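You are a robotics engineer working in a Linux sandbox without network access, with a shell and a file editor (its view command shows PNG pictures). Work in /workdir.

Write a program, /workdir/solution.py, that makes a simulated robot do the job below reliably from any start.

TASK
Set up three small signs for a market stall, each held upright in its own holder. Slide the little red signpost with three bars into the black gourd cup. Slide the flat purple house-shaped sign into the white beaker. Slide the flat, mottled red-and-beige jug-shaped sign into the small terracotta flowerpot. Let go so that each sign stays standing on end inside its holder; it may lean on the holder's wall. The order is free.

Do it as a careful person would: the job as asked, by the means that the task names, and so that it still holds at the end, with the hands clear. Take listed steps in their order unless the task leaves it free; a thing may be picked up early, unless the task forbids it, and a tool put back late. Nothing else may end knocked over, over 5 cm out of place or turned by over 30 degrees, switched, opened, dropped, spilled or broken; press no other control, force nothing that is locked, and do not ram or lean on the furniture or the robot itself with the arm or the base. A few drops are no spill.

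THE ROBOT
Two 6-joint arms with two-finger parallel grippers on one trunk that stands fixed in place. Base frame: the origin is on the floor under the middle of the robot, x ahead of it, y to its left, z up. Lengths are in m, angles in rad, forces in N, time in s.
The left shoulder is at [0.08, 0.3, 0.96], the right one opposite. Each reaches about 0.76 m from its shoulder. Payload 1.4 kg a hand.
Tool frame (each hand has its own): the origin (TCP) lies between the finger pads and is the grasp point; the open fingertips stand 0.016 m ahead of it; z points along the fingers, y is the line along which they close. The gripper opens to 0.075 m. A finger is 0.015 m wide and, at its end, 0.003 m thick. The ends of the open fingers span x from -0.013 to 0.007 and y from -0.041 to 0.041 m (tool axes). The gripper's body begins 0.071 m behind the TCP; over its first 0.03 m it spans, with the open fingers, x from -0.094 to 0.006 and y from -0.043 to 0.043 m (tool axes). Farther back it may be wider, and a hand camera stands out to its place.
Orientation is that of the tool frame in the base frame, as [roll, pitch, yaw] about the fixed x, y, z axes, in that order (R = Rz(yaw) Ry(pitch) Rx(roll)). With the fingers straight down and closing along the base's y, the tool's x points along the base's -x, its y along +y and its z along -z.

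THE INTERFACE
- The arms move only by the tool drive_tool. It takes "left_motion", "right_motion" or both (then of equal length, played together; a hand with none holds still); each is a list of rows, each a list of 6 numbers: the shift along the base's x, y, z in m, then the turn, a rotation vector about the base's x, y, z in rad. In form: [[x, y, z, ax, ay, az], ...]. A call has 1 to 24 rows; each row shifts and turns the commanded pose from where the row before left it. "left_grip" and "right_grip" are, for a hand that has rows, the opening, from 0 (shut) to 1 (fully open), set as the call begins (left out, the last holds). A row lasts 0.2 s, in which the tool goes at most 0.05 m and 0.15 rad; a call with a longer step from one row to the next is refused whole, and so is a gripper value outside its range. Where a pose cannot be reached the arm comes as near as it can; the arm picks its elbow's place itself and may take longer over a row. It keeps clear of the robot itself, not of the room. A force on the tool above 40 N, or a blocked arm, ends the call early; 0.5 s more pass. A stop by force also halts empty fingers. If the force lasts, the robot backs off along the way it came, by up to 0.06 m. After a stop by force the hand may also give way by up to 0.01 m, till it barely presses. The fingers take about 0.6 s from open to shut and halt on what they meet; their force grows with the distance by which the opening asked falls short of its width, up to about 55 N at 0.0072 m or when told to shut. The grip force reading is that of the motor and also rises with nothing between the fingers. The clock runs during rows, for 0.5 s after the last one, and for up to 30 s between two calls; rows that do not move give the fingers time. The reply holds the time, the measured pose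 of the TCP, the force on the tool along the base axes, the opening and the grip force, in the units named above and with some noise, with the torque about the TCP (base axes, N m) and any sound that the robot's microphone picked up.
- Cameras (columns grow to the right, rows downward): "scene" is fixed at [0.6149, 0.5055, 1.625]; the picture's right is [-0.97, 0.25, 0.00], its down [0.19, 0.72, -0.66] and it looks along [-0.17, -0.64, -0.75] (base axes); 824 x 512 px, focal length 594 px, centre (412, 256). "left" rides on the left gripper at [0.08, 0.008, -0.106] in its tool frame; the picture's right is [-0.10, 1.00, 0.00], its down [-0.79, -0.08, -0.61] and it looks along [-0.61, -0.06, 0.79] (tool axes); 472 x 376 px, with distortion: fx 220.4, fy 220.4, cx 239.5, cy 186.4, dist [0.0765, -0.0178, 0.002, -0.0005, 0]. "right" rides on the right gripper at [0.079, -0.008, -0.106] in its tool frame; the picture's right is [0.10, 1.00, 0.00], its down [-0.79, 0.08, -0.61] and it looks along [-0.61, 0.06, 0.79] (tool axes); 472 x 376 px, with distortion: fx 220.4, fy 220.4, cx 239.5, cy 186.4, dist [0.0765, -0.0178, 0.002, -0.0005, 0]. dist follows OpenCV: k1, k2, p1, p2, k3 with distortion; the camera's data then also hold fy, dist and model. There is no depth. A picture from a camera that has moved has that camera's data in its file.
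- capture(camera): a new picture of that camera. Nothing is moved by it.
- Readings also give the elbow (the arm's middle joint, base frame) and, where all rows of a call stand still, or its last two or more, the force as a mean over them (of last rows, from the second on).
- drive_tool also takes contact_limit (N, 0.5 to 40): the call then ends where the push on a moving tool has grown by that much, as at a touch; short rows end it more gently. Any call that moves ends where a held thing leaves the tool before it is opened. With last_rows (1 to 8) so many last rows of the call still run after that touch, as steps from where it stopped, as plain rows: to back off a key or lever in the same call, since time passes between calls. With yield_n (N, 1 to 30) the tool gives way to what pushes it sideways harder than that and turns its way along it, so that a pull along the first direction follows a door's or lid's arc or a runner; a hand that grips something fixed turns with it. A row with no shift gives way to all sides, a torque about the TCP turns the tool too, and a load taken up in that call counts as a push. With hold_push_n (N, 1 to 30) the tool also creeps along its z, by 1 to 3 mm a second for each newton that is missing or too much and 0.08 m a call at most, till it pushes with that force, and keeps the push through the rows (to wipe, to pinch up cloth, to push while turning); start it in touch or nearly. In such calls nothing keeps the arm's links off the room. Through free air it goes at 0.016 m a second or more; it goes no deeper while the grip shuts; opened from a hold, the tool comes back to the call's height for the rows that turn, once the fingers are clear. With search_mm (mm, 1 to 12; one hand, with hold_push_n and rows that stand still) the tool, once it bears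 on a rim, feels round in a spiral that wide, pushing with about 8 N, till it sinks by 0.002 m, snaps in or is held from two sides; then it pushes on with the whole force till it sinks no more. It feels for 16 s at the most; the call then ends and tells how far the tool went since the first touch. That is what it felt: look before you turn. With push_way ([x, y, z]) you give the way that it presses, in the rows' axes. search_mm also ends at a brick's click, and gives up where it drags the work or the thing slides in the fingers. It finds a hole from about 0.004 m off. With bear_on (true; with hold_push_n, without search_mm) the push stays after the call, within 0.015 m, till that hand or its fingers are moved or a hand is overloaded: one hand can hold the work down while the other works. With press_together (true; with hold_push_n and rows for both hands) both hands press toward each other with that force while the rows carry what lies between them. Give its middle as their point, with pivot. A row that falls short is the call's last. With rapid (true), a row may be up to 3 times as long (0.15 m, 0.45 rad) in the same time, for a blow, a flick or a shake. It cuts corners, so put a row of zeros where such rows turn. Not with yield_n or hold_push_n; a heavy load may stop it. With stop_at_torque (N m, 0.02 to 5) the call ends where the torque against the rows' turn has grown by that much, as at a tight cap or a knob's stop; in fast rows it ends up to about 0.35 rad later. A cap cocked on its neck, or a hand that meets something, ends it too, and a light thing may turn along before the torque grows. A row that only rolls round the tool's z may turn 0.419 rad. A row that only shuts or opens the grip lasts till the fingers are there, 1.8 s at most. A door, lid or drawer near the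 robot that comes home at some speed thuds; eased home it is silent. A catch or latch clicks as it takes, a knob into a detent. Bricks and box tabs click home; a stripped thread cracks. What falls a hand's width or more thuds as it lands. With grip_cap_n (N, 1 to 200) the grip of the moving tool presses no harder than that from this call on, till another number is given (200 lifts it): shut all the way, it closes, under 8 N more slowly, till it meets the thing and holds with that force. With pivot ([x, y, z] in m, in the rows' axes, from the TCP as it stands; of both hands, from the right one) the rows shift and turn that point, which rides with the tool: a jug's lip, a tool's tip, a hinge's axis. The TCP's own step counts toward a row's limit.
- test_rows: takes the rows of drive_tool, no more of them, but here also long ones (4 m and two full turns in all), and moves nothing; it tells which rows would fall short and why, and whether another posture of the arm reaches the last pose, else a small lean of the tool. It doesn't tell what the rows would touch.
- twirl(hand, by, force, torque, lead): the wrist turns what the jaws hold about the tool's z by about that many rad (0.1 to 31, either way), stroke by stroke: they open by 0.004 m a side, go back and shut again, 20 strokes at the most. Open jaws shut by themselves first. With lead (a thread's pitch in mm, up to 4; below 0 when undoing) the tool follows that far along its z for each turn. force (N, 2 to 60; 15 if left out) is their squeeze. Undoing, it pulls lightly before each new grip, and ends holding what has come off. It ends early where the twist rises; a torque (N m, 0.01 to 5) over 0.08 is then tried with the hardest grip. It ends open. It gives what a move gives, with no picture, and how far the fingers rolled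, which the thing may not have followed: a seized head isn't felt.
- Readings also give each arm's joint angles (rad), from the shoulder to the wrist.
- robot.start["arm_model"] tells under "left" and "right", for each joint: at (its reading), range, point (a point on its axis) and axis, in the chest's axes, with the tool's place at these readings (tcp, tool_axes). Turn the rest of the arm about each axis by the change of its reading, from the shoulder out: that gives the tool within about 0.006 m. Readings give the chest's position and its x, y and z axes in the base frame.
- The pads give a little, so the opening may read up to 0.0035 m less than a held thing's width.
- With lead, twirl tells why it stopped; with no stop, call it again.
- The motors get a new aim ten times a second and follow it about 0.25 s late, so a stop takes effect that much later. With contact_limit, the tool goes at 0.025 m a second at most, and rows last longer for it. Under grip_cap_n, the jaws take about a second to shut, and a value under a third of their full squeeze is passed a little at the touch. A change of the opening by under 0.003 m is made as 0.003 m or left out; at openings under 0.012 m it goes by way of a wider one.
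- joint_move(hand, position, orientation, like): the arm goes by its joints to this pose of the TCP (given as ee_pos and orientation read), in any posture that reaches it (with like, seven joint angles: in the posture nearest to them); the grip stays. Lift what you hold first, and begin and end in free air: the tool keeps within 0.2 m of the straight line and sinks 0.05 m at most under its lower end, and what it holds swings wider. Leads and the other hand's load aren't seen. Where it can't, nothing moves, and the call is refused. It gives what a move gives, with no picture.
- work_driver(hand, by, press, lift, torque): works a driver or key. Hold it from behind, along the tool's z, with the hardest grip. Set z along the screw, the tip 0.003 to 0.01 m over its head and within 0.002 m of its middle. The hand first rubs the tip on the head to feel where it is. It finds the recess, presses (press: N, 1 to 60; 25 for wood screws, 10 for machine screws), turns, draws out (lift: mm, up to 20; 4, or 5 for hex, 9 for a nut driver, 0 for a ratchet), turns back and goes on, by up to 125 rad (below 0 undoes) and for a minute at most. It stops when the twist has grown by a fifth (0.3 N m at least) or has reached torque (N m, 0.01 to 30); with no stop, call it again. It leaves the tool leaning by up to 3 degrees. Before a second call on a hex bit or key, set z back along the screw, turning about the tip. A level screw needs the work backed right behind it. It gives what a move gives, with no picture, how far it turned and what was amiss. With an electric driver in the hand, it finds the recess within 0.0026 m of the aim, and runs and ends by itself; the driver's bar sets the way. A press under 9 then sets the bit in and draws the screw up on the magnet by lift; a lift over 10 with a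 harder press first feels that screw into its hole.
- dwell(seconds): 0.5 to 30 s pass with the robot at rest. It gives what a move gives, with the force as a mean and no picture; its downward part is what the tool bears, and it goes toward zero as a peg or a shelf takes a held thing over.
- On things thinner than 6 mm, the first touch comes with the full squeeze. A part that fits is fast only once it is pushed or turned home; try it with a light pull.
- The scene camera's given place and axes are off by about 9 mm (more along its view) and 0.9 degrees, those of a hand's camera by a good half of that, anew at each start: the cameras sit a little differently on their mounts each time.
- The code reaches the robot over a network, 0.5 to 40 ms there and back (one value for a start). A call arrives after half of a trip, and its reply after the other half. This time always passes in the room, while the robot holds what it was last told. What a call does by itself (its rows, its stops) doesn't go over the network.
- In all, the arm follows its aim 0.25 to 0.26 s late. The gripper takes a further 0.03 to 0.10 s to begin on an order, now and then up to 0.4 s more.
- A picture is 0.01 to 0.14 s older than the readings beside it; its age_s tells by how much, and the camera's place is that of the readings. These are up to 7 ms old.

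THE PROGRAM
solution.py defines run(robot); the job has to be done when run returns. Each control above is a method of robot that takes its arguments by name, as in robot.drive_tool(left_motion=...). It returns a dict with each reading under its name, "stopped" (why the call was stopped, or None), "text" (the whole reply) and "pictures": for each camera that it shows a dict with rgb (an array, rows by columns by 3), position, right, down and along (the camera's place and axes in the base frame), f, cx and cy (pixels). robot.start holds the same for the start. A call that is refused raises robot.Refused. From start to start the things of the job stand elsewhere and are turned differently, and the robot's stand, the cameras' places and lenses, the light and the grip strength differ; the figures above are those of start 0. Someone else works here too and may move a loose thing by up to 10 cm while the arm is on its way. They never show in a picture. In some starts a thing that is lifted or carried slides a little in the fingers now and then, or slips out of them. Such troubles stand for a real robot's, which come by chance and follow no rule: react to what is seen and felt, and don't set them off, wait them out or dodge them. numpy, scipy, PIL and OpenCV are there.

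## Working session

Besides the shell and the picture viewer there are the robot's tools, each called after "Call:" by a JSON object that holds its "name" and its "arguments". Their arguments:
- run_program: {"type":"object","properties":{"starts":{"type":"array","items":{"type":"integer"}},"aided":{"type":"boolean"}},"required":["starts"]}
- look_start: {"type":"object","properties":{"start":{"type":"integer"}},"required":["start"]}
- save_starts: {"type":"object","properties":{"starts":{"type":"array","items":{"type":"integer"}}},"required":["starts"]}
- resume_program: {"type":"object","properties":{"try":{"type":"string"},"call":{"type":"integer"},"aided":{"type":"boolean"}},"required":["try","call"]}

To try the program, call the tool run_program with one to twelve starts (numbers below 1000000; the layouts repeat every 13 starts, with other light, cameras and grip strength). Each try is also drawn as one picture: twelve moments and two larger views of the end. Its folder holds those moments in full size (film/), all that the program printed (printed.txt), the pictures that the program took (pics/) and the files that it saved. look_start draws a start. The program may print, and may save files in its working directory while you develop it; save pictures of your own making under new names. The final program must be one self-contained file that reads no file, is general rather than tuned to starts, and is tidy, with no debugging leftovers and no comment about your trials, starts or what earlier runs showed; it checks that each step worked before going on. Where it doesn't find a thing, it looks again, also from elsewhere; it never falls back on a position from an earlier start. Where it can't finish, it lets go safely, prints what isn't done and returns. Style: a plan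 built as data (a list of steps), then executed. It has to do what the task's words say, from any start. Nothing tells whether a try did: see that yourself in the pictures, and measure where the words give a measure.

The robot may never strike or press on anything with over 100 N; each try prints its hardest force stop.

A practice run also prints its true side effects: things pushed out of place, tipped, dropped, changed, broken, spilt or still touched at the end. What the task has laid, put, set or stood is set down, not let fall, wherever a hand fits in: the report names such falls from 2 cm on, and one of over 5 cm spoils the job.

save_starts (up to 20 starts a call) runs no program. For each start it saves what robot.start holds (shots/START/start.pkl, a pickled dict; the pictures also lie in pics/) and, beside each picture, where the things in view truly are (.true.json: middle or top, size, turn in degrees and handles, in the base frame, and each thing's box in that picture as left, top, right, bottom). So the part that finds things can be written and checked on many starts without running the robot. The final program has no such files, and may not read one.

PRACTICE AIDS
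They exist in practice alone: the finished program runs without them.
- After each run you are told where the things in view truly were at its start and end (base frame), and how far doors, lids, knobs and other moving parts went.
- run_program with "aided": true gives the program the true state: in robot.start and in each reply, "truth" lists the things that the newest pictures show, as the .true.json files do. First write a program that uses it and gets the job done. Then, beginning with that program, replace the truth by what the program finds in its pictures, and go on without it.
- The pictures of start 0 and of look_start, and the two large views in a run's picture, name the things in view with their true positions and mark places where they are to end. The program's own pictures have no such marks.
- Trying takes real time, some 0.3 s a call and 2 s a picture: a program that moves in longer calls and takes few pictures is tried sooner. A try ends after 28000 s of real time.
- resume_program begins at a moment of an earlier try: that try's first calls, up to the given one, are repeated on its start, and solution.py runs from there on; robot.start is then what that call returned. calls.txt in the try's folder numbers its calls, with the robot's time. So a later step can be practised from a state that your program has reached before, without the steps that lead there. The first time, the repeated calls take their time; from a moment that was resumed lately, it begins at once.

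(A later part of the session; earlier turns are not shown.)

```bash
cd /workdir; cat src/1_shapes.py src/2_arm.py
```

```text
"""Stand three flat signs upright in their holders.

A sign is pinched off the table by its edges and passed between the hands until
the hand that reaches its holder has it by the faces, at the top. That hand lowers
it into the holder while the other one watches from the side. A sign that lies where
it cannot be pinched is first raked into the open. One Kalman filter, fed with
outlines fitted to the pictures, keeps the places of the things together with the
errors of the arms' readings and of the cameras' mounts.
"""
import itertools
from collections import namedtuple
from contextlib import suppress
from functools import partial

import cv2
import numpy as np
from scipy.spatial import ConvexHull
from scipy.spatial.transform import Rotation

MM = 0.001
DEG = np.pi / 180
X, Y, Z = np.eye(3)
HANDS = ("left", "right")
OTHER = {"left": "right", "right": "left"}
TABLE = 0.86
THICKNESS = 7 * MM
FULL_OPENING = 75 * MM


class Trouble(Exception):
    """A step cannot go on as it was planned."""


# ---------------------------------------------------------------- geometry

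def turn(vector):
    return cv2.Rodrigues(np.asarray(vector, float))[0]


def pose(rotation=np.eye(3), position=(0, 0, 0)):
    frame = np.eye(4)
    frame[:3, :3], frame[:3, 3] = rotation, position
    return frame


def shift(vector):
    return pose(position=vector)


def nudge(step):
    return pose(turn(step[3:]), step[:3])


def step_of(frame):
    return np.r_[frame[:3, 3], Rotation.from_matrix(frame[:3, :3]).as_rotvec()]


def base_step(start, end):
    """Shift and turn, along the base axes, that lead from one pose to another."""
    return step_of(pose(end[:3, :3] @ start[:3, :3].T, end[:3, 3] - start[:3, 3]))


def apply(frame, points):
    return np.asarray(points) @ frame[:3, :3].T + frame[:3, 3]


def unit(vectors):
    return vectors / np.maximum(np.linalg.norm(vectors, axis=-1, keepdims=True), 1e-12)


def heading(angle):
    angle = np.asarray(angle, float)
    return np.stack([np.cos(angle), np.sin(angle), 0 * angle], -1)


def box(xs, ys, zs):
    return np.array(list(itertools.product(xs, ys, zs)), float)


def between(start, end, spacing):
    """Evenly spread points on a segment, without its ends."""
    count = max(1, int(np.linalg.norm(end - start) / spacing))
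    return start + (end - start) * ((np.arange(count) + 0.5) / count)[:, None]


inverse = np.linalg.inv
CUBE = box((-1, 1), (-1, 1), (-1, 1))
BALL = unit(np.delete(box((-1, 0, 1), (-1, 0, 1), (-1, 0, 1)), 13, axis=0))


class Convex:
    """A convex solid, for tests of clearance and of sight."""

    def __init__(self, corners, spacing=14 * MM):
        hull = ConvexHull(corners)
        normals = np.vstack([hull.equations[:, :3], BALL])
        self.normals = unit(np.unique(normals.round(2), axis=0))
        self.offsets = (corners @ self.normals.T).max(0)
        self.centre = (corners.min(0) + corners.max(0)) / 2
        self.radius = np.linalg.norm(corners - self.centre, axis=1).max()
        ribs = {tuple(sorted(pair)) for face in hull.simplices
                for pair in itertools.combinations(face, 2)}
        points = np.vstack([corners[hull.vertices]] + [
            between(corners[a], corners[b], spacing) for a, b in sorted(ribs)])
        _, kept = np.unique((points / spacing).round(), axis=0, return_index=True)
        self.points = np.unique(np.vstack([corners[hull.vertices], points[kept]]), axis=0)

    def distance(self, points):
        return (points @ self.normals.T - self.offsets).max(-1)

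    def hides(self, points, eye, grown=0.0):
        """Which points cannot be seen from the eye because of this solid."""
        room = self.offsets + grown - points @ self.normals.T
        rate = (eye - points) @ self.normals.T
        crossing = room / np.where(np.abs(rate) < 1e-9, 1e-9, rate)
        enters = np.where(rate < 0, crossing, 0).max(1).clip(0)
        leaves = np.where(rate >= 0, crossing, 1).min(1).clip(None, 1)
        return enters < leaves


def placed(frame, solids):
    """A body is a list of (solid, pose) pairs."""
    return [(solid, frame) for solid in solids]


def cloud(body):
    return np.vstack([apply(frame, solid.points) for solid, frame in body])


def clearance(points, body, enough=0.06):
    """The least distance from the points to the body, up to what is enough."""
    for solid, frame in body:
        local = (points - frame[:3, 3]) @ frame[:3, :3]
        near = ((local - solid.centre) ** 2).sum(1) < (solid.radius + max(enough, 0)) ** 2
        if near.any():
            enough = min(enough, solid.distance(local[near]).min())
    return enough


# ---------------------------------------------------------------- the things

Colour = namedtuple("Colour", "mean spread")
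Outline = namedtuple("Outline", "points tangents weights skin")


def colour(mean, spread):
    """A normal law over log(red/green), log(blue/green) and log brightness."""
    return Colour(np.array(mean, np.float32), np.array(spread, np.float32))


def outline(pieces, skin):
    """Joins (points, tangent, weight) pieces; skin points show the thing's colour."""
    return Outline(np.vstack([p for p, _, _ in pieces]),
                   np.vstack([np.broadcast_to(t, p.shape) for p, t, _ in pieces]),
                   np.concatenate([np.broadcast_to(w, len(p)) for p, _, w in pieces]), skin)


class Sign:
    """A flat, symmetric plate: x across, y from foot to top, z through its faces.

    Each part is given by the right half of its rim in mm, from below. The edge
    holds are (height, width) pairs; the face holds are (x, y) points. A sign on a
    stem looks much the same turned end for end about its board: that is its twin.
    """
    model_error = 0.2 * MM
    level = TABLE + THICKNESS / 2

    def __init__(self, name, paint, parts, edge_holds, top_holds, low_holds, stem=None):
        self.name, self.paint = name, paint
        self.length = max(y for part in parts for _, y in part) * MM
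        self.half_width = max(x for part in parts for x, _ in part) * MM
        self.foot = -Y * self.length / 2
        self.rims = [self._rim(part) for part in parts]
        self.solids = [Convex(np.vstack([rim + Z * THICKNESS / 2, rim - Z * THICKNESS / 2]), 9 * MM)
                       for rim in self.rims]
        self.points = cloud(placed(np.eye(4), self.solids))
        self.edge_holds = [(self._spot(0, y), width * MM) for y, width in edge_holds]
        self.top_holds = [self._spot(*hold) for hold in top_holds]
        self.low_holds = [self._spot(*hold) for hold in low_holds]
        grid = box(np.arange(-42, 43, 6), np.arange(-57, 58, 4), [0]) * MM
        depth = np.array([solid.distance(grid) for solid in self.solids])
        painted = np.delete(depth, [] if stem is None else stem, axis=0)
        self.inner = grid[painted.min(0) < -2 * MM]
        self.twin = None
        if stem is not None:
            board = np.vstack(np.delete(self.rims, stem, axis=0))
            self.twin = pose(turn(Z * np.pi), 2 * board.mean(0))
            self.board_edge = board[:, 1].min() - MM
        self.surround = grid[(depth.min(0) > 4 * MM) & (depth.min(0) < 11 * MM)]
        self.edges = [(between(a, b, 2.5 * MM), unit(b - a)) for rim in self.rims
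                      for a, b in zip(rim, np.roll(rim, -1, 0))]
        self.edges = [(points[self._free(points + np.cross(way, Z) * MM)], way)
                      for points, way in self.edges]

    def _spot(self, x, y):
        return np.array([x, y, 0]) * MM + self.foot

    def _rim(self, half):
        return np.array([self._spot(x, y) for x, y in half]
                        + [self._spot(-x, y) for x, y in half[::-1] if x])

    def _free(self, points):
        return np.min([solid.distance(points) for solid in self.solids], axis=0) > 0

    def upright(self, foot, yaw, lean=0.0):
        rotation = turn(Z * yaw) @ turn(X * lean) @ np.c_[X, Z, -Y]
        return pose(rotation, foot - rotation @ self.foot)

    def outline(self, eye, focal):
        pixel = np.linalg.norm(eye) / focal
        face = Z * np.copysign(THICKNESS / 2, eye[2])
        edge_on = abs(unit(eye)[2]) < 0.2
        pieces, skin = [], [] if edge_on else [self.inner + face]
        for points, way in self.edges:
            if not len(points):
                continue
            sight = unit(eye - points.mean(0))
            flank = sight @ np.cross(way, Z)
            if flank * THICKNESS > 2.5 * pixel:
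                pieces += [(points + face, way, 0.7), (points - face, way, 0.7)]
                skin += [points] if edge_on else []
            elif not edge_on:
                inward = 0.5 if flank > 0 else 0.0
                pieces.append((points + face * (1 - inward), way, 1 - inward))
        if edge_on:
            pieces += [(np.vstack(self.rims) + Z * z, Z, 2.0) for z in (-1.5 * MM, 0, 1.5 * MM)]
        return outline(pieces, np.vstack(skin or [self.inner]))


class Holder:
    """A round vessel with its origin on the table, under the middle of its mouth.

    The wall is a list of (radius, height) pairs in mm. The mouth is the inner radius
    at the rim, the seat the height at which its sign's foot comes to rest, and the
    collar the (radius, height) of a visible ring below the rim.
    """
    model_error = 0.8 * MM
    level, twin = TABLE, None

    def __init__(self, name, paint, wall, mouth, seat, collar=None, wall_trust=1.0):
        self.name, self.paint, self.wall_trust = name, paint, wall_trust
        self.wall = np.array(wall) * MM
        self.radius, self.height = self.wall[-1]
        self.mouth, self.seat = mouth * MM, seat * MM
        self.collar = collar and np.array(collar) * MM
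        ring = heading(np.arange(16) * np.pi / 8)
        self.solids = [Convex(np.vstack([r * ring + z * Z for r, z in self.wall]), 20 * MM)]

    def filling(self, sign):
        """The space that a sign may take up when it stands in this holder."""
        ring = self.mouth * heading(np.arange(8) * np.pi / 4)
        return Convex(np.vstack([ring + Z * self.seat, ring + Z * (self.seat + sign.length)]))

    def girth(self, heights):
        return np.interp(heights, self.wall[:, 1], self.wall[:, 0])

    def outline(self, eye, focal):
        angles = np.arange(-np.pi, np.pi, np.pi / 40)
        facing = np.arctan2(eye[1], eye[0])
        ring, round_ = heading(facing + angles), heading(facing + angles + np.pi / 2)
        front = np.abs(angles) < 65 * DEG
        lip = np.where(np.abs(angles) < 80 * DEG, self.mouth, self.radius)
        pieces = [(ring * lip[:, None] + Z * self.height, round_, 1.0)]
        if self.collar is not None:
            pieces.append((ring[front] * self.collar[0] + Z * self.collar[1], round_[front], 0.5))
        for (r0, z0), (r1, z1) in zip(self.wall, self.wall[1:]):
            r, z = between(np.array([r0, z0]), np.array([r1, z1]), 3 * MM).T
            slope = (r1 - r0) / (z1 - z0)
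            grazing = (r + slope * (eye[2] - z)) / np.hypot(eye[0], eye[1])
            seen = np.abs(grazing) < 0.8
            trust = 1.0 if z1 == self.height else self.wall_trust
            for side in (-1, 1):
                out = heading(facing + side * np.arccos(grazing[seen]))
                pieces.append((out * r[seen, None] + Z * z[seen, None], unit(out * slope + Z), trust))
        skin = [ring[front][::4] * self.girth(z) + Z * z for z in np.arange(15, 72, 8) * MM]
        return outline(pieces, np.vstack(skin))


WOOD = colour((0.20, -0.25, 4.25), (0.07, 0.07, 0.40))
SIGNPOST = Sign("red signpost", colour((0.74, -0.20, 4.25), (0.19, 0.12, 0.45)),
                [[(26, y), (26, y + 14)] for y in (34, 54, 74)] + [[(3.5, 0), (3.5, 90)]],
                edge_holds=[(41, 52), (61, 52), (81, 52)], top_holds=[(0, 80), (11, 82)],
                low_holds=[(0, 41), (12, 41), (-12, 41)], stem=3)
HOUSE = Sign("purple house sign", colour((0.32, 0.45, 4.40), (0.14, 0.20, 0.45)),
             [[(30, 0), (30, 55), (0, 85)]],
             edge_holds=[(16, 60), (30, 60), (44, 60)], top_holds=[(0, 70)],
             low_holds=[(0, 13), (14, 13), (-14, 13)])
JUG = Sign("jug sign", colour((0.38, -0.15, 4.65), (0.16, 0.07, 0.33)),
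           [[(28, 0), (30, 25), (8, 55)], [(8, 55), (12, 75)]],
           edge_holds=[(23, 60)], top_holds=[(0, 65)],
           low_holds=[(0, 12), (14, 12), (-14, 12)])
GOURD = Holder("black gourd cup", colour((0.24, -0.21, 3.45), (0.15, 0.20, 0.45)),
               [(22, 0), (34, 8), (41, 22), (42, 36), (40, 55), (35, 75), (34.5, 88)],
               mouth=33.5, seat=4, collar=(35, 75), wall_trust=0.25)
BEAKER = Holder("white beaker", colour((0.07, -0.13, 4.65), (0.08, 0.12, 0.48)),
                [(31, 0), (38, 8), (39.5, 20), (40, 80)], mouth=37, seat=5)
POT = Holder("terracotta flowerpot", colour((0.46, -0.30, 4.30), (0.10, 0.12, 0.50)),
             [(30, 0), (41, 61), (43.5, 63), (45, 80)], mouth=40, seat=25)
JOBS = {SIGNPOST: GOURD, HOUSE: BEAKER, JUG: POT}
THINGS = (*JOBS.values(), *JOBS)
FILLINGS = {sign: holder.filling(sign) for sign, holder in JOBS.items()}


# ---------------------------------------------------------------- the arms

def finger(side):
    """A wedge-shaped finger with its pad in the plane y = 0, in the tool frame."""
    tip = box((6, -3), (0, 2), [16])
    knuckle = np.array([(6, 0, -7), (6, 6, -7), (-25, 0, -7), (-19, 6, -7)])
    root = box((7, -70), (3, 24), [-64])
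    slider = box((7, -94), (-35, 24), (-64, -76))
    return [Convex(corners * (MM, side * MM, MM), spacing * MM) for corners, spacing in
            ((np.vstack([tip, knuckle]), 7), (np.vstack([knuckle, root]), 14), (slider, 25))]


FINGERS = {side: finger(side) for side in (-1, 1)}
PALM = [Convex(corners * MM, 22 * MM) for corners in (
    box((7, -94), (-45, 45), (-71, -103)),
    box((-12, -76), (-32, 32), (-103, -190)),
    box((64, 96), (-24, 24), (-92, -124)),
    np.vstack([box([70], (-14, 14), (-102, -118)), box([-15], (-6, 6), (-126, -140))]))]


def hand_body(frame, opening):
    return placed(frame, PALM) + [part for side, solids in FINGERS.items() for part in
                                  placed(frame @ shift(Y * side * opening / 2), solids)]


class Fingers:
    """The outline of a hand's own open fingers, which tells how its camera is mounted."""
    model_error = 0.3 * MM
    paint = twin = None
    LINES = np.array([[(6.4, 1.3, 14.5), (6.6, 4.5, -3.5)],
                      [(6.8, 5.1, -11), (7.1, 20.7, -49)],
                      [(-4.6, -0.7, 13.9), (-15, -0.6, 2.8)],
                      [(-20.2, -0.4, -3.1), (-45.9, 0.9, -34.7)],
                      [(6.2, -1.4, 8), (6.6, 2.1, -52)]]) * MM

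    def outline(self, eye, focal):
        lines = [line * (1, side, 1) + Y * side * FULL_OPENING / 2
                 for line in self.LINES for side in (-1, 1)]
        return outline([(between(a, b, 1.5 * MM), unit(b - a), 1.0) for a, b in lines],
                       np.zeros((0, 3)))


OPEN_FINGERS = Fingers()


class Arm:
    """Forward and closed-form inverse kinematics of one six-joint arm."""
    JOINTS = [0, 1, 3, 4, 5, 6]
    WRIST_AXES = np.c_[-Z, Y, X]

    def __init__(self, start, hand):
        model, chest = start["arm_model"][hand], np.array(start["chest position"])
        self.at, self.limits, points, axes = (
            np.array(model[key], float)[self.JOINTS] for key in ("at", "range", "point", "axis"))
        self.points, self.axes = points + chest, unit(axes)
        self.rest = pose(Rotation.from_matrix(np.transpose(model["tool_axes"])).as_matrix(),
                         chest + model["tcp"])
        yaw_point, roll_point = self.points[4:]
        wrist = roll_point + self.axes[5] * ((yaw_point - roll_point) @ self.axes[5])
        self.wrist = apply(inverse(self.rest), wrist)
        ahead = np.cross(self.axes[1], Z)
        self.shoulder, elbow, pitch_point, centre = (
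            (p - self.points[0]) @ ahead + 1j * p[2] for p in (*self.points[1:4], wrist))
        self.upper, self.fore = elbow - self.shoulder, pitch_point - elbow
        _, self.swing, self.angles = (value[0] for value in self._wrist_of(self.rest[None]))
        self.neck = (centre - pitch_point) * np.exp(1j * self.angles[0])
        self.signs = np.sign([self.axes[0] @ Z, 1, 1, 1, self.axes[4] @ np.cross(
            self.rest[:3, 2], self.axes[3]), self.axes[5] @ self.rest[:3, 2]])
        self.links = [Convex(np.vstack([a + BALL * radius, b + BALL * radius]), 35 * MM)
                      for a, b, radius in ((*self.points[1:3], 0.05), (*self.points[2:4], 0.045),
                                           (*self.points[3:5], 0.048))]

    def _wrist_of(self, tools):
        centre = tools[:, :3, :3] @ self.wrist + tools[:, :3, 3]
        reach = centre - self.points[0]
        swing = np.arctan2(reach[:, 1], reach[:, 0])
        level = Rotation.from_rotvec(-swing[:, None] * Z).as_matrix() @ tools[:, :3, :3]
        m = level @ self.WRIST_AXES.T
        angles = np.c_[np.arctan2(-m[:, 2, 0], m[:, 0, 0]), np.arcsin(m[:, 1, 0].clip(-1, 1)),
                       np.arctan2(-m[:, 1, 2], m[:, 1, 1])]
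        return np.hypot(reach[:, 0], reach[:, 1]) + 1j * centre[:, 2], swing, angles

    def solve(self, tools):
        """Joint angles for a stack of tool poses, and how far (rad) they are from a limit."""
        centre, swing, angles = self._wrist_of(np.reshape(tools, (-1, 4, 4)))
        span = centre - self.neck * np.exp(-1j * angles[:, 0]) - self.shoulder
        a, b = abs(self.upper), abs(self.fore)
        stretch = (abs(span) ** 2 - a * a - b * b) / (2 * a * b)
        bend = np.arccos(stretch.clip(-1, 1))
        upper = np.angle(span) + np.angle(a + b * np.exp(1j * bend))
        upper_dip = np.angle(self.upper) - upper
        fore_dip = np.angle(self.fore) - upper + bend
        turns = angles - self.angles
        joints = self.at + self.signs * np.c_[swing - self.swing, upper_dip, fore_dip - upper_dip,
                                              turns[:, 0] - fore_dip, turns[:, 1:]]
        inside = np.minimum(joints - self.limits[:, 0], self.limits[:, 1] - joints)
        inside[:, 4] -= 0.15
        return joints, np.min([inside.min(1), 0.5 * bend - 0.15, 2.2 - bend], axis=0)

    def frames(self, joints):
        """How each link has moved from where the model describes it."""
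        frames = [np.eye(4)]
        for point, axis, angle in zip(self.points, self.axes, joints - self.at):
            rotation = turn(axis * angle)
            frames.append(frames[-1] @ pose(rotation, point - rotation @ point))
        return frames[1:]

    def tool(self, joints):
        return self.frames(joints)[-1] @ self.rest

    def body(self, joints, opening):
        frames = self.frames(joints)
        return list(zip(self.links, frames[1:4])) + hand_body(frames[-1] @ self.rest, opening)

    def loads(self, joints):
        """The torque of the links' weight on each joint, as a share of a typical one."""
        frames = self.frames(joints)
        pivots = np.array([apply(f, p) for f, p in zip(frames, self.points)])
        axes = np.array([f[:3, :3] @ a for f, a in zip(frames, self.axes)])
        palm = apply(frames[-1] @ self.rest, PALM[0].centre)
        middles = (pivots + np.vstack([pivots[1:], palm])) / 2
        middles[-1] = palm
        masses = np.array([0, 1.5, 1.0, 0.5, 0.4, 0.6])
        levers = np.array([masses[j:] @ (middles[j:] - pivots[j]) for j in range(6)])
        return (np.cross(levers, -Z) * axes).sum(1) / (1, 0.8, 0.6, 0.15, 0.06, 0.02)

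    def play(self, joints):
        """How far friction leaves each joint behind its aim."""
        idle, loaded = np.array([(0.2, 0.1, 0.35, 0.12, 0.25, 0.28), (0, 0.53, 0, 0.27, 0.15, 0)]) * DEG
        return idle + loaded * np.abs(self.loads(joints))
```

```bash
cd /workdir; cat src/4_plan.py
```

```text
# ---------------------------------------------------------------- the plan

# A hold is the tool's pose in the sign's frame, with the width that the pads pinch.
Hold = namedtuple("Hold", "frame width")
Pick = namedtuple("Pick", "sign hand hold")
Drag = namedtuple("Drag", "sign hand hold way")
Pass = namedtuple("Pass", "sign hand hold meeting")
Insert = namedtuple("Insert", "sign hand yaw")
Lay = namedtuple("Lay", "sign hand")
Route = namedtuple("Route", "cost steps hand hold")
Option = namedtuple("Option", "cost choice")

PASS_COST = 2.0
STANDOFF = 45 * MM
HEADROOM = 18 * MM
CANTS = np.array([0, 2, -2, 4, -4, 6, -6]) * DEG
PAD_RIM = np.vstack([between(a, b, MM) for a, b in itertools.pairwise(
    np.array([(6, 0, -7), (6, 0, 16), (-3, 0, 16), (-19, 0, 2)]) * MM)])
PAD_MIDDLE = 9 * MM * Z
FINGERTIP = np.array([6, 0, 16]) * MM
RAKE, RAKE_GAP = 28 * MM, 5 * MM
SIGHT = unit(np.array([-0.23, 0, 1]))


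def loose(width):
    """The opening with which the fingers come to a sign and leave it."""
    return min(max(width + 15 * MM, 24 * MM), FULL_OPENING)


def back(distance):
    return shift(-Z * distance)


def edge_holds(sign):
    """Holds on a lying sign with the fingertips on the table, grouped by place and side."""
    for (spot, width), side in itertools.product(sign.edge_holds, (-1, 1)):
        group = []
        for tilt in np.arange(-40, 41, 8) * DEG:
            rotation = turn(X * tilt) @ np.c_[side * Y, side * X, -Z]
            _, along, height = (PAD_RIM @ rotation.T).T
            middle = along[height < height.min() + 4 * MM].mean()
            group.append(Hold(pose(rotation, spot - (0, middle, height.min() + 2.5 * MM)), width))
        yield group


def rakes(sign, behind):
    """Holds in which the half-open fingers stand on the table on that side of a lying sign."""
    middle, across = sign.inner.mean(0) - Z * THICKNESS / 2, np.cross(Z, behind)
    rim = np.vstack([points for points, _ in sign.edges]) - middle
    choices = box((0, -12, 12), range(-45, 46, 15), (10, 25, 35, 40, 45)) * (MM, DEG, DEG)
    for offset, slant, tilt in choices:
        rotation = (turn(Z * (np.arctan2(behind[1], behind[0]) + slant)) @ turn(-Y * tilt)
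                    @ np.c_[-X, Y, -Z])
        prongs = box([0], (-RAKE / 2, RAKE / 2), [-THICKNESS / np.cos(tilt)]) @ rotation.T
        ahead = rim[:, None] - prongs - offset * across
        depth = (ahead @ behind)[np.abs(ahead @ across) < 8 * MM].max(initial=0)
        tip = middle + offset * across + (depth + RAKE_GAP) * behind
        hold = Hold(pose(rotation, tip - rotation @ FINGERTIP), RAKE)
        yield Option(40 * abs(offset) + slant ** 2, hold)


def face_holds(spot, angle):
    """The hold whose fingers point at this angle in the sign's plane, and its mirror image."""
    frame = pose(np.c_[np.cross(-Z, heading(angle)), -Z, heading(angle)], spot) @ shift(-PAD_MIDDLE)
    return [Hold(mirror @ frame, THICKNESS) for mirror in (np.eye(4), pose(turn(Y * np.pi)))]


def mutual_gap(one, other):
    return min(clearance(cloud(one), other), clearance(cloud(other), one))


def hidden_share(points, eye, body):
    hidden = np.zeros(len(points), bool)
    for solid, frame in body:
        hidden |= solid.hides(apply(inverse(frame), points), apply(inverse(frame), eye))
    return hidden.mean()


def shortfall(value, wanted):
    return np.maximum(0, 1 - value / wanted) ** 2


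def cheapest(options):
    return sorted((each for each in options if each.cost < np.inf), key=lambda each: each.cost)


def remembered(function):
    """Keeps a function's results, telling its arguments apart by identity."""
    results = {}

    def recall(*arguments):
        key = tuple(map(id, arguments))
        if key not in results:
            results[key] = function(*arguments)
        return results[key]

    return recall


class Planner:
    """Finds holds, meeting places, viewpoints and free paths.

    The hands keep to the strip of table on which signs and holders stand, and high
    above the wares behind and beside it.
    """

    def __init__(self, world):
        self.world = world
        self.random = np.random.default_rng(0)
        self.failed = []
        fronts = [world.place(thing)[:3, 3] - 0.1 * X * (thing not in JOBS) for thing in world.anchors]
        self.row = np.median(fronts, axis=0) if fronts else np.array([0.45, 0, TABLE])
        near = self.row[0]
        self.area = self.row[:2] + [(-0.1, -0.45), (0.22, 0.45)]
        self.room = placed(np.eye(4), [Convex(corners, 1.0) for corners in (
            box((-0.3, 0.17), (-0.5, 0.5), (0, 0.91)),
            box((-0.06, 0.06), (-0.06, 0.06), (0, 2)),
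            box((near + 0.17, 2), (-1, 1), (0, TABLE + 0.05)),
            box((near + 0.31, 2), (-1, 1), (0, 2)),
            box((near + 0.12, 2), (0.48, 1), (0, 1.2)),
            box((near + 0.15, 2), (-0.36, -1), (0, TABLE + 0.08)),
            box((0.3, 2), (0.62, 1), (0, 1.1)),
            box((0.3, 2), (-0.6, -1), (0, 1.1)))])
        self.parked = {hand: arm.solve(pose(
            turn(Z * -np.sign(arm.points[0, 1]) * 15 * DEG) @ turn(Y * 150 * DEG),
            (0.31, 1.1 * arm.points[0, 1], 1.08)))[0][0] for hand, arm in world.arms.items()}
        count = 8000
        self.meetings = np.tile(np.eye(4), (count, 1, 1))
        self.meetings[:, :3, :3] = Rotation.random(count, random_state=0).as_matrix()
        self.meetings[:, :3, 3] = self.random.uniform(
            (near - 0.045, -0.14, TABLE + 0.09), (near + 0.04, 0.14, TABLE + 0.2), (count, 3))

    # ---- clearance

    def obstacles(self, *without):
        """The room and what rests on the table. A sign with no known place may be in its holder."""
        world, body = self.world, list(self.room)
        resting = [thing for thing in world.anchors if not (thing in without or world.carrier[thing])]
        for thing in resting:
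            body += placed(world.place(thing), thing.solids)
        return body + [(FILLINGS[sign], world.place(holder)) for sign, holder in JOBS.items()
                       if holder in resting and sign not in world.anchors]

    def gap(self, hand, joints, opening, obstacles, load=np.zeros((0, 3)), table=0.0):
        """How near an arm and its load (points in the tool frame) come to anything."""
        body = self.world.arms[hand].body(joints, opening)
        points = np.vstack([cloud(body[1:]), apply(body[3][1], load)])
        own = clearance(cloud(body[3:]), body[:2]) + 0.03
        return min(clearance(points, obstacles), points[:, 2].min() - TABLE + table, own)

    def path(self, hand, goal):
        """Joint waypoints that lead an arm, with what it holds, clear of everything to a goal."""
        world, arm = self.world, self.world.arms[hand]
        start, sign, other = world.true_joints(hand), world.held_by(hand), OTHER[hand]
        load = apply(world.local(sign), sign.points) if sign else np.zeros((0, 3))
        obstacles = self.obstacles() + world.arm_body(other)
        if world.held_by(other):
            obstacles += placed(world.place(world.held_by(other)), world.held_by(other).solids)

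        def gap(joints):
            return self.gap(hand, joints, world.openings[hand], obstacles, load)

        ends = [(joints, gap(joints) - 4 * MM) for joints in (start, goal)]

        def free(joints, margin):
            return gap(joints) > min(margin, *(least + 0.03 * np.abs(joints - end).max()
                                               for end, least in ends))

        def stray(joints):
            """How far the load is from the middle of the clear strip of table."""
            return abs(apply(arm.tool(joints), load)[:, 0].mean() - self.row[0] - 0.05) if sign else 0

        def aside(joints, up, backward=0.0):
            moved, slack = arm.solve(shift(Z * up) @ arm.tool(joints) @ back(backward))
            return moved[0] if slack[0] > 0.05 else joints

        vias = (start + goal) / 2 + self.random.normal(0, 0.45, (400, 6))
        vias = vias[arm.solve(np.array([arm.tool(via) for via in vias]))[1] > 0.1]
        vias = vias[(vias > arm.limits[:, 0]).all(1) & (vias < arm.limits[:, 1]).all(1)]
        vias = vias[np.argsort(sum(np.linalg.norm(vias - end, axis=1) for end in (start, goal)))[:120]]
        leavings, comings = ([aside(joints, *way) for way in ((0, 0), (0.05, 0), (0, 0.05), (0.1, 0))]
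                             for joints in (start, goal))
        routes = [[], *itertools.product(leavings, comings), *([via] for via in vias)]
        routes += [[leavings[1 + k % 2], via, comings[1 + k // 2 % 2]] for k, via in enumerate(vias)]
        strip = max(0.09, stray(start), stray(goal)) + 0.01
        demands = ((strip, 0.025), (1, 0.025), (1, 0.013))
        for (leeway, margin), route in itertools.product(demands, routes):
            points = self.random.permutation(np.vstack([
                between(a, b, 0.07) for a, b in itertools.pairwise([start, *route, goal])]))
            if max(map(stray, points), default=0) < leeway and all(free(p, margin) for p in points):
                return [*route, goal]
        raise Trouble(f"no free path for the {hand} arm")

    # ---- viewpoints

    def spots(self, ahead, aside):
        """A spot on the table for each hand, so far beyond the row of signs and from the middle."""
        return [np.array([self.row[0] + ahead, side * aside, TABLE]) for side in (1, -1)]

    def viewpoint(self, hand, target, preference, sights=None, in_the_way=()):
        """Joints from which a hand's camera looks at a target.

        The preference gives a cost for azimuth, elevation and distance of the camera.
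        """
        eye = self.world.mounts[hand][:3, 3]
        azimuth, elevation, distance, roll = np.array(list(itertools.product(
            np.arange(-180, 180, 15) * DEG, np.arange(20, 70, 12) * DEG,
            (0.21, 0.25, 0.3, 0.36, 0.44), np.arange(-60, 61, 20) * DEG))).T
        level = np.c_[np.cross(Y, SIGHT), Y, SIGHT].T
        rotations = Rotation.from_euler("ZYZ", np.c_[azimuth + np.pi, elevation + np.pi / 2, roll])
        tools = np.tile(np.eye(4), (len(roll), 1, 1))
        tools[:, :3, :3] = rotations.as_matrix() @ level
        tools[:, :3, 3] = target - tools[:, :3, :3] @ eye - distance[:, None] * rotations.apply(Z)
        joints, slack = self.world.arms[hand].solve(tools)
        cost = preference(azimuth, elevation, distance) + shortfall(slack, 0.4) + 0.1 * roll ** 2
        obstacles = self.obstacles() + list(in_the_way)
        for index in [index for index in np.argsort(cost) if slack[index] > 0.12][:150]:
            if self.gap(hand, joints[index], FULL_OPENING, obstacles) > 0.03:
                if sights is None or hidden_share(sights, apply(tools[index], eye), in_the_way) < 0.35:
                    return joints[index]
        raise Trouble(f"no viewpoint for the {hand} hand")

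    def watchpoint(self, sign, hand, hold, yaw):
        """Joints from which the free hand sees the sign go into its holder, from the side."""
        holder, arm = JOBS[sign], self.world.arms[hand]
        above, _, seated, drawn_back = self.descent(sign, hand, hold, yaw, CANTS)
        postures = arm.solve(np.array([above, seated, drawn_back]))[0]
        in_the_way = [part for joints in postures for part in arm.body(joints, loose(hold.width))[1:]]
        approach = np.arctan2(seated[1, 2], seated[0, 2])
        mouth = self.world.place(holder)[:3, 3] + Z * holder.height
        return self.viewpoint(
            OTHER[hand], mouth + Z * 0.01,
            lambda azimuth, elevation, distance: (
                np.cos(azimuth - approach) ** 2 + 4 * distance + (elevation - 30 * DEG) ** 2),
            mouth + holder.mouth * heading(np.arange(16) * np.pi / 8), in_the_way)

    # ---- single steps, each with a cost that is infinite where it cannot be done

    def distrust(self, kind, sign, hand, hold):
        """What a step costs more because it has gone wrong before."""
        alike = np.repeat((4 * MM, 3 * DEG), 3)
        return sum((np.abs(base_step(step.hold.frame, hold.frame)) < alike).all()
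                   for step in self.failed if type(step) is kind and step[:2] == (sign, hand))

    def swoop(self, hand, tool):
        """Tool poses on the way to a hold on the table: hovering, just above, and there."""
        inward = unit((self.world.arms[hand].points[0] - tool[:3, 3]) * (1, 1, 0))
        offsets = (0.045 * Z + 0.025 * inward, 0.014 * Z, 0 * Z)
        return np.array([shift(offset) @ tool for offset in offsets])

    def swoop_cost(self, sign, hand, tool, opening):
        joints, slack = self.world.arms[hand].solve(self.swoop(hand, tool))
        if slack.min() < 0.04:
            return np.inf
        obstacles = self.obstacles(sign)
        low = apply(tool, cloud(placed(np.eye(4), PALM + FINGERS[1][2:])))[:, 2].min() - TABLE
        gaps = [self.gap(hand, each, opening, obstacles, table=0.1) for each in joints]
        gap = min(low - 6 * MM, *gaps)
        if gap < 2 * MM:
            return np.inf
        return 2 * shortfall(slack.min(), 0.25) + 3 * shortfall(gap, 0.014) + 0.6 * (1 + tool[2, 2])

    def pick_cost(self, sign, hand, hold, way=np.zeros(3)):
        tool = shift(way) @ self.world.place(sign) @ hold.frame
        return (self.swoop_cost(sign, hand, tool, loose(hold.width))
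                + 0.3 * np.abs(hold.frame[1, 3]) / sign.length + self.distrust(Pick, sign, hand, hold))

    def drag_cost(self, sign, hand, hold, way):
        tool, worst = self.world.place(sign) @ hold.frame, 0.0
        for share in (0, 1, 0.5, 0.25, 0.75):
            if worst < np.inf:
                worst = max(worst, self.swoop_cost(sign, hand, shift(share * way) @ tool, hold.width))
        return worst + self.distrust(Drag, sign, hand, hold)

    def drag_ways(self, sign):
        """Free ways over the table for a sign, with a cost that is low where it can be pinched."""
        place, obstacles = self.world.place(sign), self.obstacles(sign)
        points = apply(place, sign.points)
        least = min(clearance(points, obstacles), 4 * MM) - 1.5 * MM
        holds = [hold for group in edge_holds(sign) for hold in group[::2]]
        for way in box(self.row[0] - place[0, 3] + np.array([-0.025, -0.005, 0.015, 0.04]),
                       np.arange(-0.12, 0.13, 0.02), [0]):
            if np.linalg.norm(way) > 0.02 and all(clearance(points + step, obstacles) > least
                                                  for step in between(0 * way, 1.1 * way, 5 * MM)):
                pick = min(self.pick_cost(sign, hand, hold, way) for hand in HANDS for hold in holds)
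                off_row = abs(place[0, 3] + way[0] - self.row[0])
                yield Option(8 * np.linalg.norm(way) + min(pick, 10 + 50 * off_row), way)

    def best_drag(self, sign):
        """A list with the step that best draws a sign to where it can be pinched, if any does."""
        best = Option(np.inf, [])
        for way_cost, way in cheapest(self.drag_ways(sign)):
            behind = -unit(way) @ self.world.place(sign)[:3, :3]
            for (cost, hold), hand in itertools.product(cheapest(rakes(sign, behind)), HANDS):
                if way_cost + cost + 0.15 < best.cost:
                    cost += way_cost + self.drag_cost(sign, hand, hold, way)
                    best = Option(cost, [Drag(sign, hand, hold, way)]) if cost < best.cost else best
        return best.choice

    def lowered(self, sign, hand, hold, yaw, height, cants):
        """The tool's pose with a sign's foot at this height on its holder's axis.

        For an arm that is short of reach, the sign is canted about the middle of the
        mouth, the less the deeper it is.
        """
        holder = JOBS[sign]
        upright = sign.upright(apply(self.world.place(holder), Z * height), yaw)
        pivot = shift(sign.foot + Y * max(0, holder.height - height))
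        tools = np.array([upright @ pivot @ pose(turn(Z * cant)) @ inverse(pivot) @ hold.frame
                          for cant in cants * (height - holder.seat) / holder.height])
        if len(tools) == 1:
            return tools[0]
        return tools[self.world.arms[hand].solve(tools)[1].clip(None, 0.1).argmax()]

    def descent(self, sign, hand, hold, yaw, cants=CANTS[:1]):
        """Tool poses of an insertion: clear above the rim, halfway, seated, and drawn back."""
        holder = JOBS[sign]
        tools = [self.lowered(sign, hand, hold, yaw, height, cants)
                 for height in np.linspace(holder.height + HEADROOM, holder.seat, 3)]
        return np.array([*tools, tools[-1] @ back(STANDOFF)])

    def insert_cost(self, sign, hand, hold, yaw, under_way=False):
        """A plan keeps reserves of reach and room, which an insertion under way may draw on."""
        holder, opening = JOBS[sign], loose(hold.width)
        cants, reserve = (CANTS, 0.5) if under_way else (CANTS[:1], 1.0)
        tools = self.descent(sign, hand, hold, yaw, cants)
        joints, slack = self.world.arms[hand].solve(tools)
        if slack.min() < 0.05 * reserve:
            return np.inf
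        ring = heading(np.arange(64) * np.pi / 32)
        inside = [ring * (holder.mouth - 2 * MM) - Z * depth for depth in np.arange(0, 0.06, 0.006)]
        wall = np.vstack([ring * holder.radius, *inside]) + Z * holder.height
        rim = clearance(apply(self.world.place(holder), wall), hand_body(tools[2], opening))
        if rim < 3 * MM * reserve:
            return np.inf
        obstacles = self.obstacles(sign, holder)
        gap = min(self.gap(hand, each, opening, obstacles) for each in joints)
        if gap < 8 * MM * reserve:
            return np.inf
        return 2 * shortfall(slack.min(), 0.35) + 2 * shortfall(rim, 0.012) + 2 * shortfall(gap, 0.03)

    def best_insert(self, sign, hand, hold):
        """The cheapest way to turn a sign for its holder that the other hand can watch."""
        options = sorted((self.insert_cost(sign, hand, hold, yaw), yaw)
                         for yaw in np.arange(24) * 15 * DEG)
        for cost, yaw in options[:4]:
            if cost < np.inf:
                with suppress(Trouble):
                    self.watchpoint(sign, hand, hold, yaw)
                    return cost, Insert(sign, hand, yaw)
        return np.inf, None

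    def pass_cost(self, sign, given, taken):
        """How well two hands fit on one sign, as one comes and the other leaves."""
        giver, taker = (hand_body(hold.frame, hold.width) for hold in (given, taken))
        gap = np.inf
        for distance in (0, STANDOFF / 2, STANDOFF):
            coming, leaving = (hand_body(hold.frame @ back(distance), loose(hold.width))
                               for hold in (taken, given))
            gap = min(gap, mutual_gap(giver, coming), mutual_gap(taker, leaving))
            if gap < 5 * MM:
                return np.inf
        eye = apply(taken.frame @ back(STANDOFF), self.world.mounts["left"][:3, 3] * (1, 0, 1))
        return 3 * shortfall(gap, 0.025) + 2 * hidden_share(sign.points, eye, giver) ** 2

    def best_pass(self, sign, hand, given, taken):
        """The best place in which a hand can take a sign from the other one."""
        arms, roles = self.world.arms, ((OTHER[hand], given), (hand, taken))
        meetings = self.meetings
        for role, hold in roles:
            meetings = meetings[arms[role].solve(meetings @ hold.frame)[1] > 0.12]
            if not len(meetings):
                return np.inf, None
        solved = [(role, loose(hold.width), *arms[role].solve(meetings @ hold.frame @ back(distance)))
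                  for role, hold in roles for distance in (0, STANDOFF)]
        slack = np.min([slack for *_, slack in solved], axis=0)
        cost = (3 * shortfall(slack, 0.45) + 4 * (meetings[:, 2, 3] - TABLE)
                + 10 * (self.row[0] + 0.015 - meetings[:, 0, 3]).clip(0))
        obstacles = self.obstacles(sign)
        for index in [index for index in np.argsort(cost) if slack[index] > 0.12][:40]:
            postures = [(role, joints[index], opening) for role, opening, joints, _ in solved]
            if all(self.gap(*posture, obstacles) > 0.022 for posture in postures):
                one, other = (arms[role].body(*posture) for role, *posture in postures[::2])
                if min(mutual_gap(one[:3], other), mutual_gap(other[:3], one)) > 0.04:
                    return (cost[index] + self.distrust(Pass, sign, hand, taken),
                            Pass(sign, hand, taken, meetings[index]))
        return np.inf, None

    def resting_place(self, sign, hand):
        """The tool's pose that sets a held sign on a free spot, as flat as the hold allows."""
        world, hold = self.world, inverse(self.world.local(sign))
        opening, obstacles = loose(world.openings[hand]), self.obstacles(sign)
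        fingers = cloud(hand_body(hold, opening))
        spots = self.row * (X + Z) + box((-0.01, 0.02), np.arange(-0.3, 0.31, 0.04), [0])
        room = np.array([clearance(spot[None], obstacles, 0.09) for spot in spots])
        tools, costs = [], []
        for angles in box(np.arange(0, 360, 30), (0, 15, 30, 45, 60, 120, 135, 150, 165, 180),
                          np.arange(0, 360, 45)) * DEG:
            rotation = Rotation.from_euler("ZYZ", angles).as_matrix()
            lowest = (sign.points @ rotation[2]).min()
            if (fingers @ rotation[2]).min() > lowest - 2 * MM:
                tools += [pose(rotation, (*spot[:2], TABLE + MM - lowest)) @ hold for spot in spots]
                costs += list(np.sin(angles[1]) + 5 * shortfall(room, 0.09))
        tools = np.reshape(tools, (-1, 4, 4))
        joints, slack = world.arms[hand].solve(tools)
        slack = np.minimum(slack, world.arms[hand].solve(shift(Z * STANDOFF) @ tools)[1])
        for index in np.argsort(costs + shortfall(slack, 0.3)):
            if slack[index] > 0.05:
                if self.gap(hand, joints[index], opening, obstacles, table=0.1) > 0.01:
                    return tools[index]
        raise Trouble(f"no place to lay the {sign.name} down")

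    # ---- whole routes

    def hold_on(self, sign):
        return Hold(inverse(self.world.local(sign)), self.world.openings[self.world.carrier[sign]])

    def beginnings(self, sign):
        """Routes of one step, or of none, after which the sign is in a hand."""
        hand = self.world.carrier[sign]
        if hand:
            return [Route(0, [], hand, self.hold_on(sign))]
        routes = []
        for hand, group in itertools.product(HANDS, edge_holds(sign)):
            group = [Route(self.pick_cost(sign, hand, hold), [Pick(sign, hand, hold)], hand, hold)
                     for hold in group]
            routes += cheapest(group)[:6:2]
        return cheapest(routes)

    def route(self, sign):
        """The steps that bring a sign into its holder, with as few handovers as will do."""
        insertion, fit, handover = (remembered(partial(method, sign)) for method in (
            self.best_insert, self.pass_cost, self.best_pass))
        tops = [hold for spot in sign.top_holds for pitch in (26, 32, 40, 50)
                for hold in face_holds(spot, -pitch * DEG)]
        lows = [hold for spot in sign.low_holds for angle in range(-30, 211, 30)
                for hold in face_holds(spot, angle * DEG)]
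        beginnings, best = self.beginnings(sign), Route(np.inf, [], None, None)
        for count, takings in enumerate(([()], itertools.product(tops), itertools.product(lows, tops))):
            chains = []
            for taken, route in itertools.product(takings, beginnings):
                holds = (route.hold, *taken)
                cost = route.cost + PASS_COST * count
                if cost < best.cost:
                    cost += insertion(OTHER[route.hand] if count % 2 else route.hand, holds[-1])[0]
                for pair in reversed(list(itertools.pairwise(holds))):
                    cost += fit(*pair) if cost < best.cost else 0
                chains.append(route._replace(cost=cost, hold=holds))
            for cost, steps, hand, holds in cheapest(chains):
                for pair in itertools.pairwise(holds):
                    hand = OTHER[hand]
                    extra, step = handover(hand, *pair) if cost + 0.5 < best.cost else (np.inf, None)
                    cost, steps = cost + extra, steps + [step]
                if cost < best.cost:
                    best = Route(cost, steps + [insertion(hand, holds[-1])[1]], hand, None)
        return best
```

```bash
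cd /workdir; sed -n 1,40p runs/016_start112/log.txt | cut -c1-260
```

```text
[  0   0.0] search scene gourd True [637.8  24.2]
[  0   0.0] search scene beaker True [ 632.5 -133.5]
[  0   0.0] search scene pot True [620.4 269.8]
[  0   0.0] search scene post True [533.   -1.7]
[  0   0.0] search scene house True [ 530.2 -127.4]
[  0   0.0] search scene jug True [528.6 130.4]
[  1   6.2] glide l [ 1.2 -0.2  0.7] [-0.2 -0.2 -0.1] F [-0.2, 1.0, -3.1]
[  2   8.8] glide r [ 0.3 -0.3  0.8] [-0.  -0.1  0. ] F [0.4, 0.4, -1.1]
[  2   8.8] path left 1 to [ 31.  33. 108.]
[  3  10.5] path right 1 to [ 31. -33. 108.]
[  4  12.1] path left 1 to [ 49.3  12.9 101.8]
[  6  15.3] look l:fin 6.7/0.4 e0.99 p1.00 | r:fin 6.9/0.9 e0.99 p1.00 | s:pot 5.2/0.7 e0.94 p0.92 | s:gourd 23.8/1.4 e0.94 p0.83 | s:jug 5.4/0.2 e1.00 p0.89 | s:post 2.2/1.6 e0.96 p0.96 v13 | s:post@ 32.0/179.5 e0.81 p0.96 v-6 | s:beaker 13.4/0.5 e0.93 p0.55 
[  7  15.3] TROUBLE the black gourd cup has moved
[  7  15.3] look l:jug 19.7/4.6 e0.90 p0.82 | l:post 2.1/1.6 e0.84 p0.96 v4 | l:post@ 32.2/179.6 e0.76 p0.96 v-7 | l:gourd 8.7/3.9 e0.90 p0.80 | l:house 7.3/1.0 e0.85 p0.96 | l:beaker 4.8/1.4 e0.87 p0.80
[  7  15.3] path left 1 to [ 31.  33. 108.]
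[  8  20.4] path right 1 to [ 49.4 -12.9 101.8]
[ 10  23.6] look l:fin 0.2/0.3 e0.86 p1.00 | s:pot 3.2/1.0 e0.92 p0.92 | s:gourd 24.6/0.9 e0.94 p0.83 | s:jug 4.6/0.6 e1.00 p0.86 | s:post 2.3/1.0 e0.93 p0.96 v12 | s:post@ 32.2/179.7 e0.78 p0.96 v-6 | s:beaker 9.3/0.3 e0.90 p0.58 | s:house 3.0/1.2 e1.00 p0.94
[ 11  23.6] look r:house 12.1/1.5 e1.00 p0.92 | r:beaker 1.0/2.0 e0.98 p0.86 | r:post 7.7/2.6 e0.89 p0.95 v7 | r:post@ 29.0/179.4 e0.76 p0.95 v-6 | r:gourd 1.0/0.6 e0.93 p0.77 | r:jug 2.0/0.6 e1.00 p0.84
[ 11  23.6] path right 1 to [ 31. -33. 108.]
[ 13  28.4] look r:fin 0.3/0.4 e0.84 p1.00 | s:pot 2.3/0.9 e0.93 p0.92 | s:gourd 21.5/1.0 e0.93 p0.83 | s:jug 4.7/0.5 e1.00 p0.89 | s:post 1.9/1.2 e0.94 p0.96 v12 | s:post@ 31.9/179.5 e0.81 p0.96 v-6 | s:beaker 9.8/0.2 e0.89 p0.58 | s:house 2.1/1.1 e1.00 p0.94
[ 13  28.4] PLAN pick jug left [ 0.  29.2 13.3] tilt-40 cam+1 ; pass jug right [0. 3. 0.] a90 at[55.6  9.3 97.9] ; pass jug left [ 8.1 68.9  0. ] a-154 at[ 54.9   5.9 101.1] ; insert jug left yaw150 ; pick post left [ 0.  80.3 12.6] tilt-32 cam-1 ; pass post r
[ 13  28.4] ===== pick jug left [ 0.  29.2 13.3] tilt-40 cam+1
[ 14  28.4] look s:gourd 20.5/0.9 e0.92 p0.83 | s:beaker 2.7/0.2 e0.88 p0.58 | s:pot 0.5/0.9 e0.92 p0.92 | s:post 1.1/1.2 e0.94 p0.96 v12 | s:post@ 31.9/179.5 e0.81 p0.96 v-6 | s:house 1.6/1.1 e1.00 p0.95 | s:jug 3.8/0.4 e1.00 p0.89 | s:pot 0.4/0.9 e0.94 p0.92
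[ 14  28.4] path left 1 to [51.8 12.7 92.2]
[ 17  38.1] search scene jug True [601.4 141.2]
[ 17  38.1] search left jug True [629.2 143.4]
[ 17  38.1] TROUBLE the jug sign has moved
[ 17  38.1] look s:pot 0.1/0.8 e0.93 p0.92 | s:gourd 21.7/1.1 e0.90 p0.83 | s:jug 5.5/3.7 e0.22 p0.15! | s:post 0.8/1.2 e0.95 p0.96 v12 | s:post@ 32.0/179.6 e0.82 p0.96 v-6 | s:beaker 7.7/0.1 e0.90 p0.59 | s:house 0.3/1.1 e1.00 p0.95 | l:jug 16.8/1.9 e0.12 p0.
[ 17  38.1] path left 1 to [ 31.  33. 108.]
[ 19  51.6] look s:pot 1.4/0.9 e0.91 p0.92 | s:jug 8.0/4.2 e0.99 p0.88 | s:gourd 17.4/0.7 e0.93 p0.83 | s:post 1.7/1.2 e0.95 p0.96 v12 | s:post@ 32.0/179.8 e0.82 p0.96 v-6 | s:beaker 6.4/0.1 e0.88 p0.59 | s:house 1.7/1.2 e1.00 p0.95
[ 19  51.6] PLAN pick post left [ 0.  80.3 12.6] tilt-32 cam-1 ; pass post right [-7.5 33.2 -0. ] a120 at[54.2  6.3 98.9] ; pass post left [-2.9 85.9 -0. ] a-154 at[57.7  8.7 95.9] ; insert post left yaw150 ; pick house right [ 0.  37.8 13.3] tilt40 cam-1 ; pa
[ 19  51.6] ===== pick post left [ 0.  80.3 12.6] tilt-32 cam-1
[ 21  56.6] look s:gourd 17.3/0.7 e0.92 p0.83 | s:beaker 6.1/0.1 e0.89 p0.59 | s:pot 2.5/0.9 e0.91 p0.92 | s:post 2.0/1.2 e0.95 p0.96 v12 | s:post@ 32.0/179.8 e0.81 p0.96 v-6 | s:house 1.9/1.2 e1.00 p0.95 | s:jug 4.9/3.3 e1.00 p0.88 | s:pot 2.5/0.9 e0.92 p0.92
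[ 21  56.6] path left 1 to [52.4  3.9 92.1]
[ 24  62.1] look s:pot 1.4/0.9 e0.93 p0.93 | s:jug 4.3/2.0 e1.00 p0.87 | s:gourd 18.9/1.0 e0.88 p0.84 | s:post 0.0/1.2 e0.94 p0.96 v12 | s:post@ 32.1/179.7 e0.79 p0.96 v-6 | s:beaker 5.7/0.0 e0.88 p0.59 | s:house 2.5/1.2 e1.00 p0.95 | l:post 5.4/0.2 e0.88 p0.9
[ 25  64.4] glide l [-2.   2.4 -0.4] [ 0.2  0.3 -0.1] F [-8.0, 1.8, -0.8]
[ 26  65.3] glide l [-1.3  0.7 -0.2] [ 0.1 -0.1 -0.2] F [6.5, -2.0, -0.2]
[ 27  65.3] look l:post 3.2/0.1 e0.86 p0.96 v3 | l:post@ 33.3/179.6 e0.79 p0.96 v-10 | l:gourd 0.7/0.6 e0.47 p0.84!
[ 28  67.0] glide l [ 0.3 -0.1 -1.9] [0.1 0.5 0.2] F [5.7, -1.3, -0.8]
[ 29  67.0] look l:post 1.6/0.2 e0.91 p0.95 v5 | l:post@ 32.9/179.6 e0.83 p0.96 v-7 | l:gourd 1.2/0.8 e0.52 p0.81!
```

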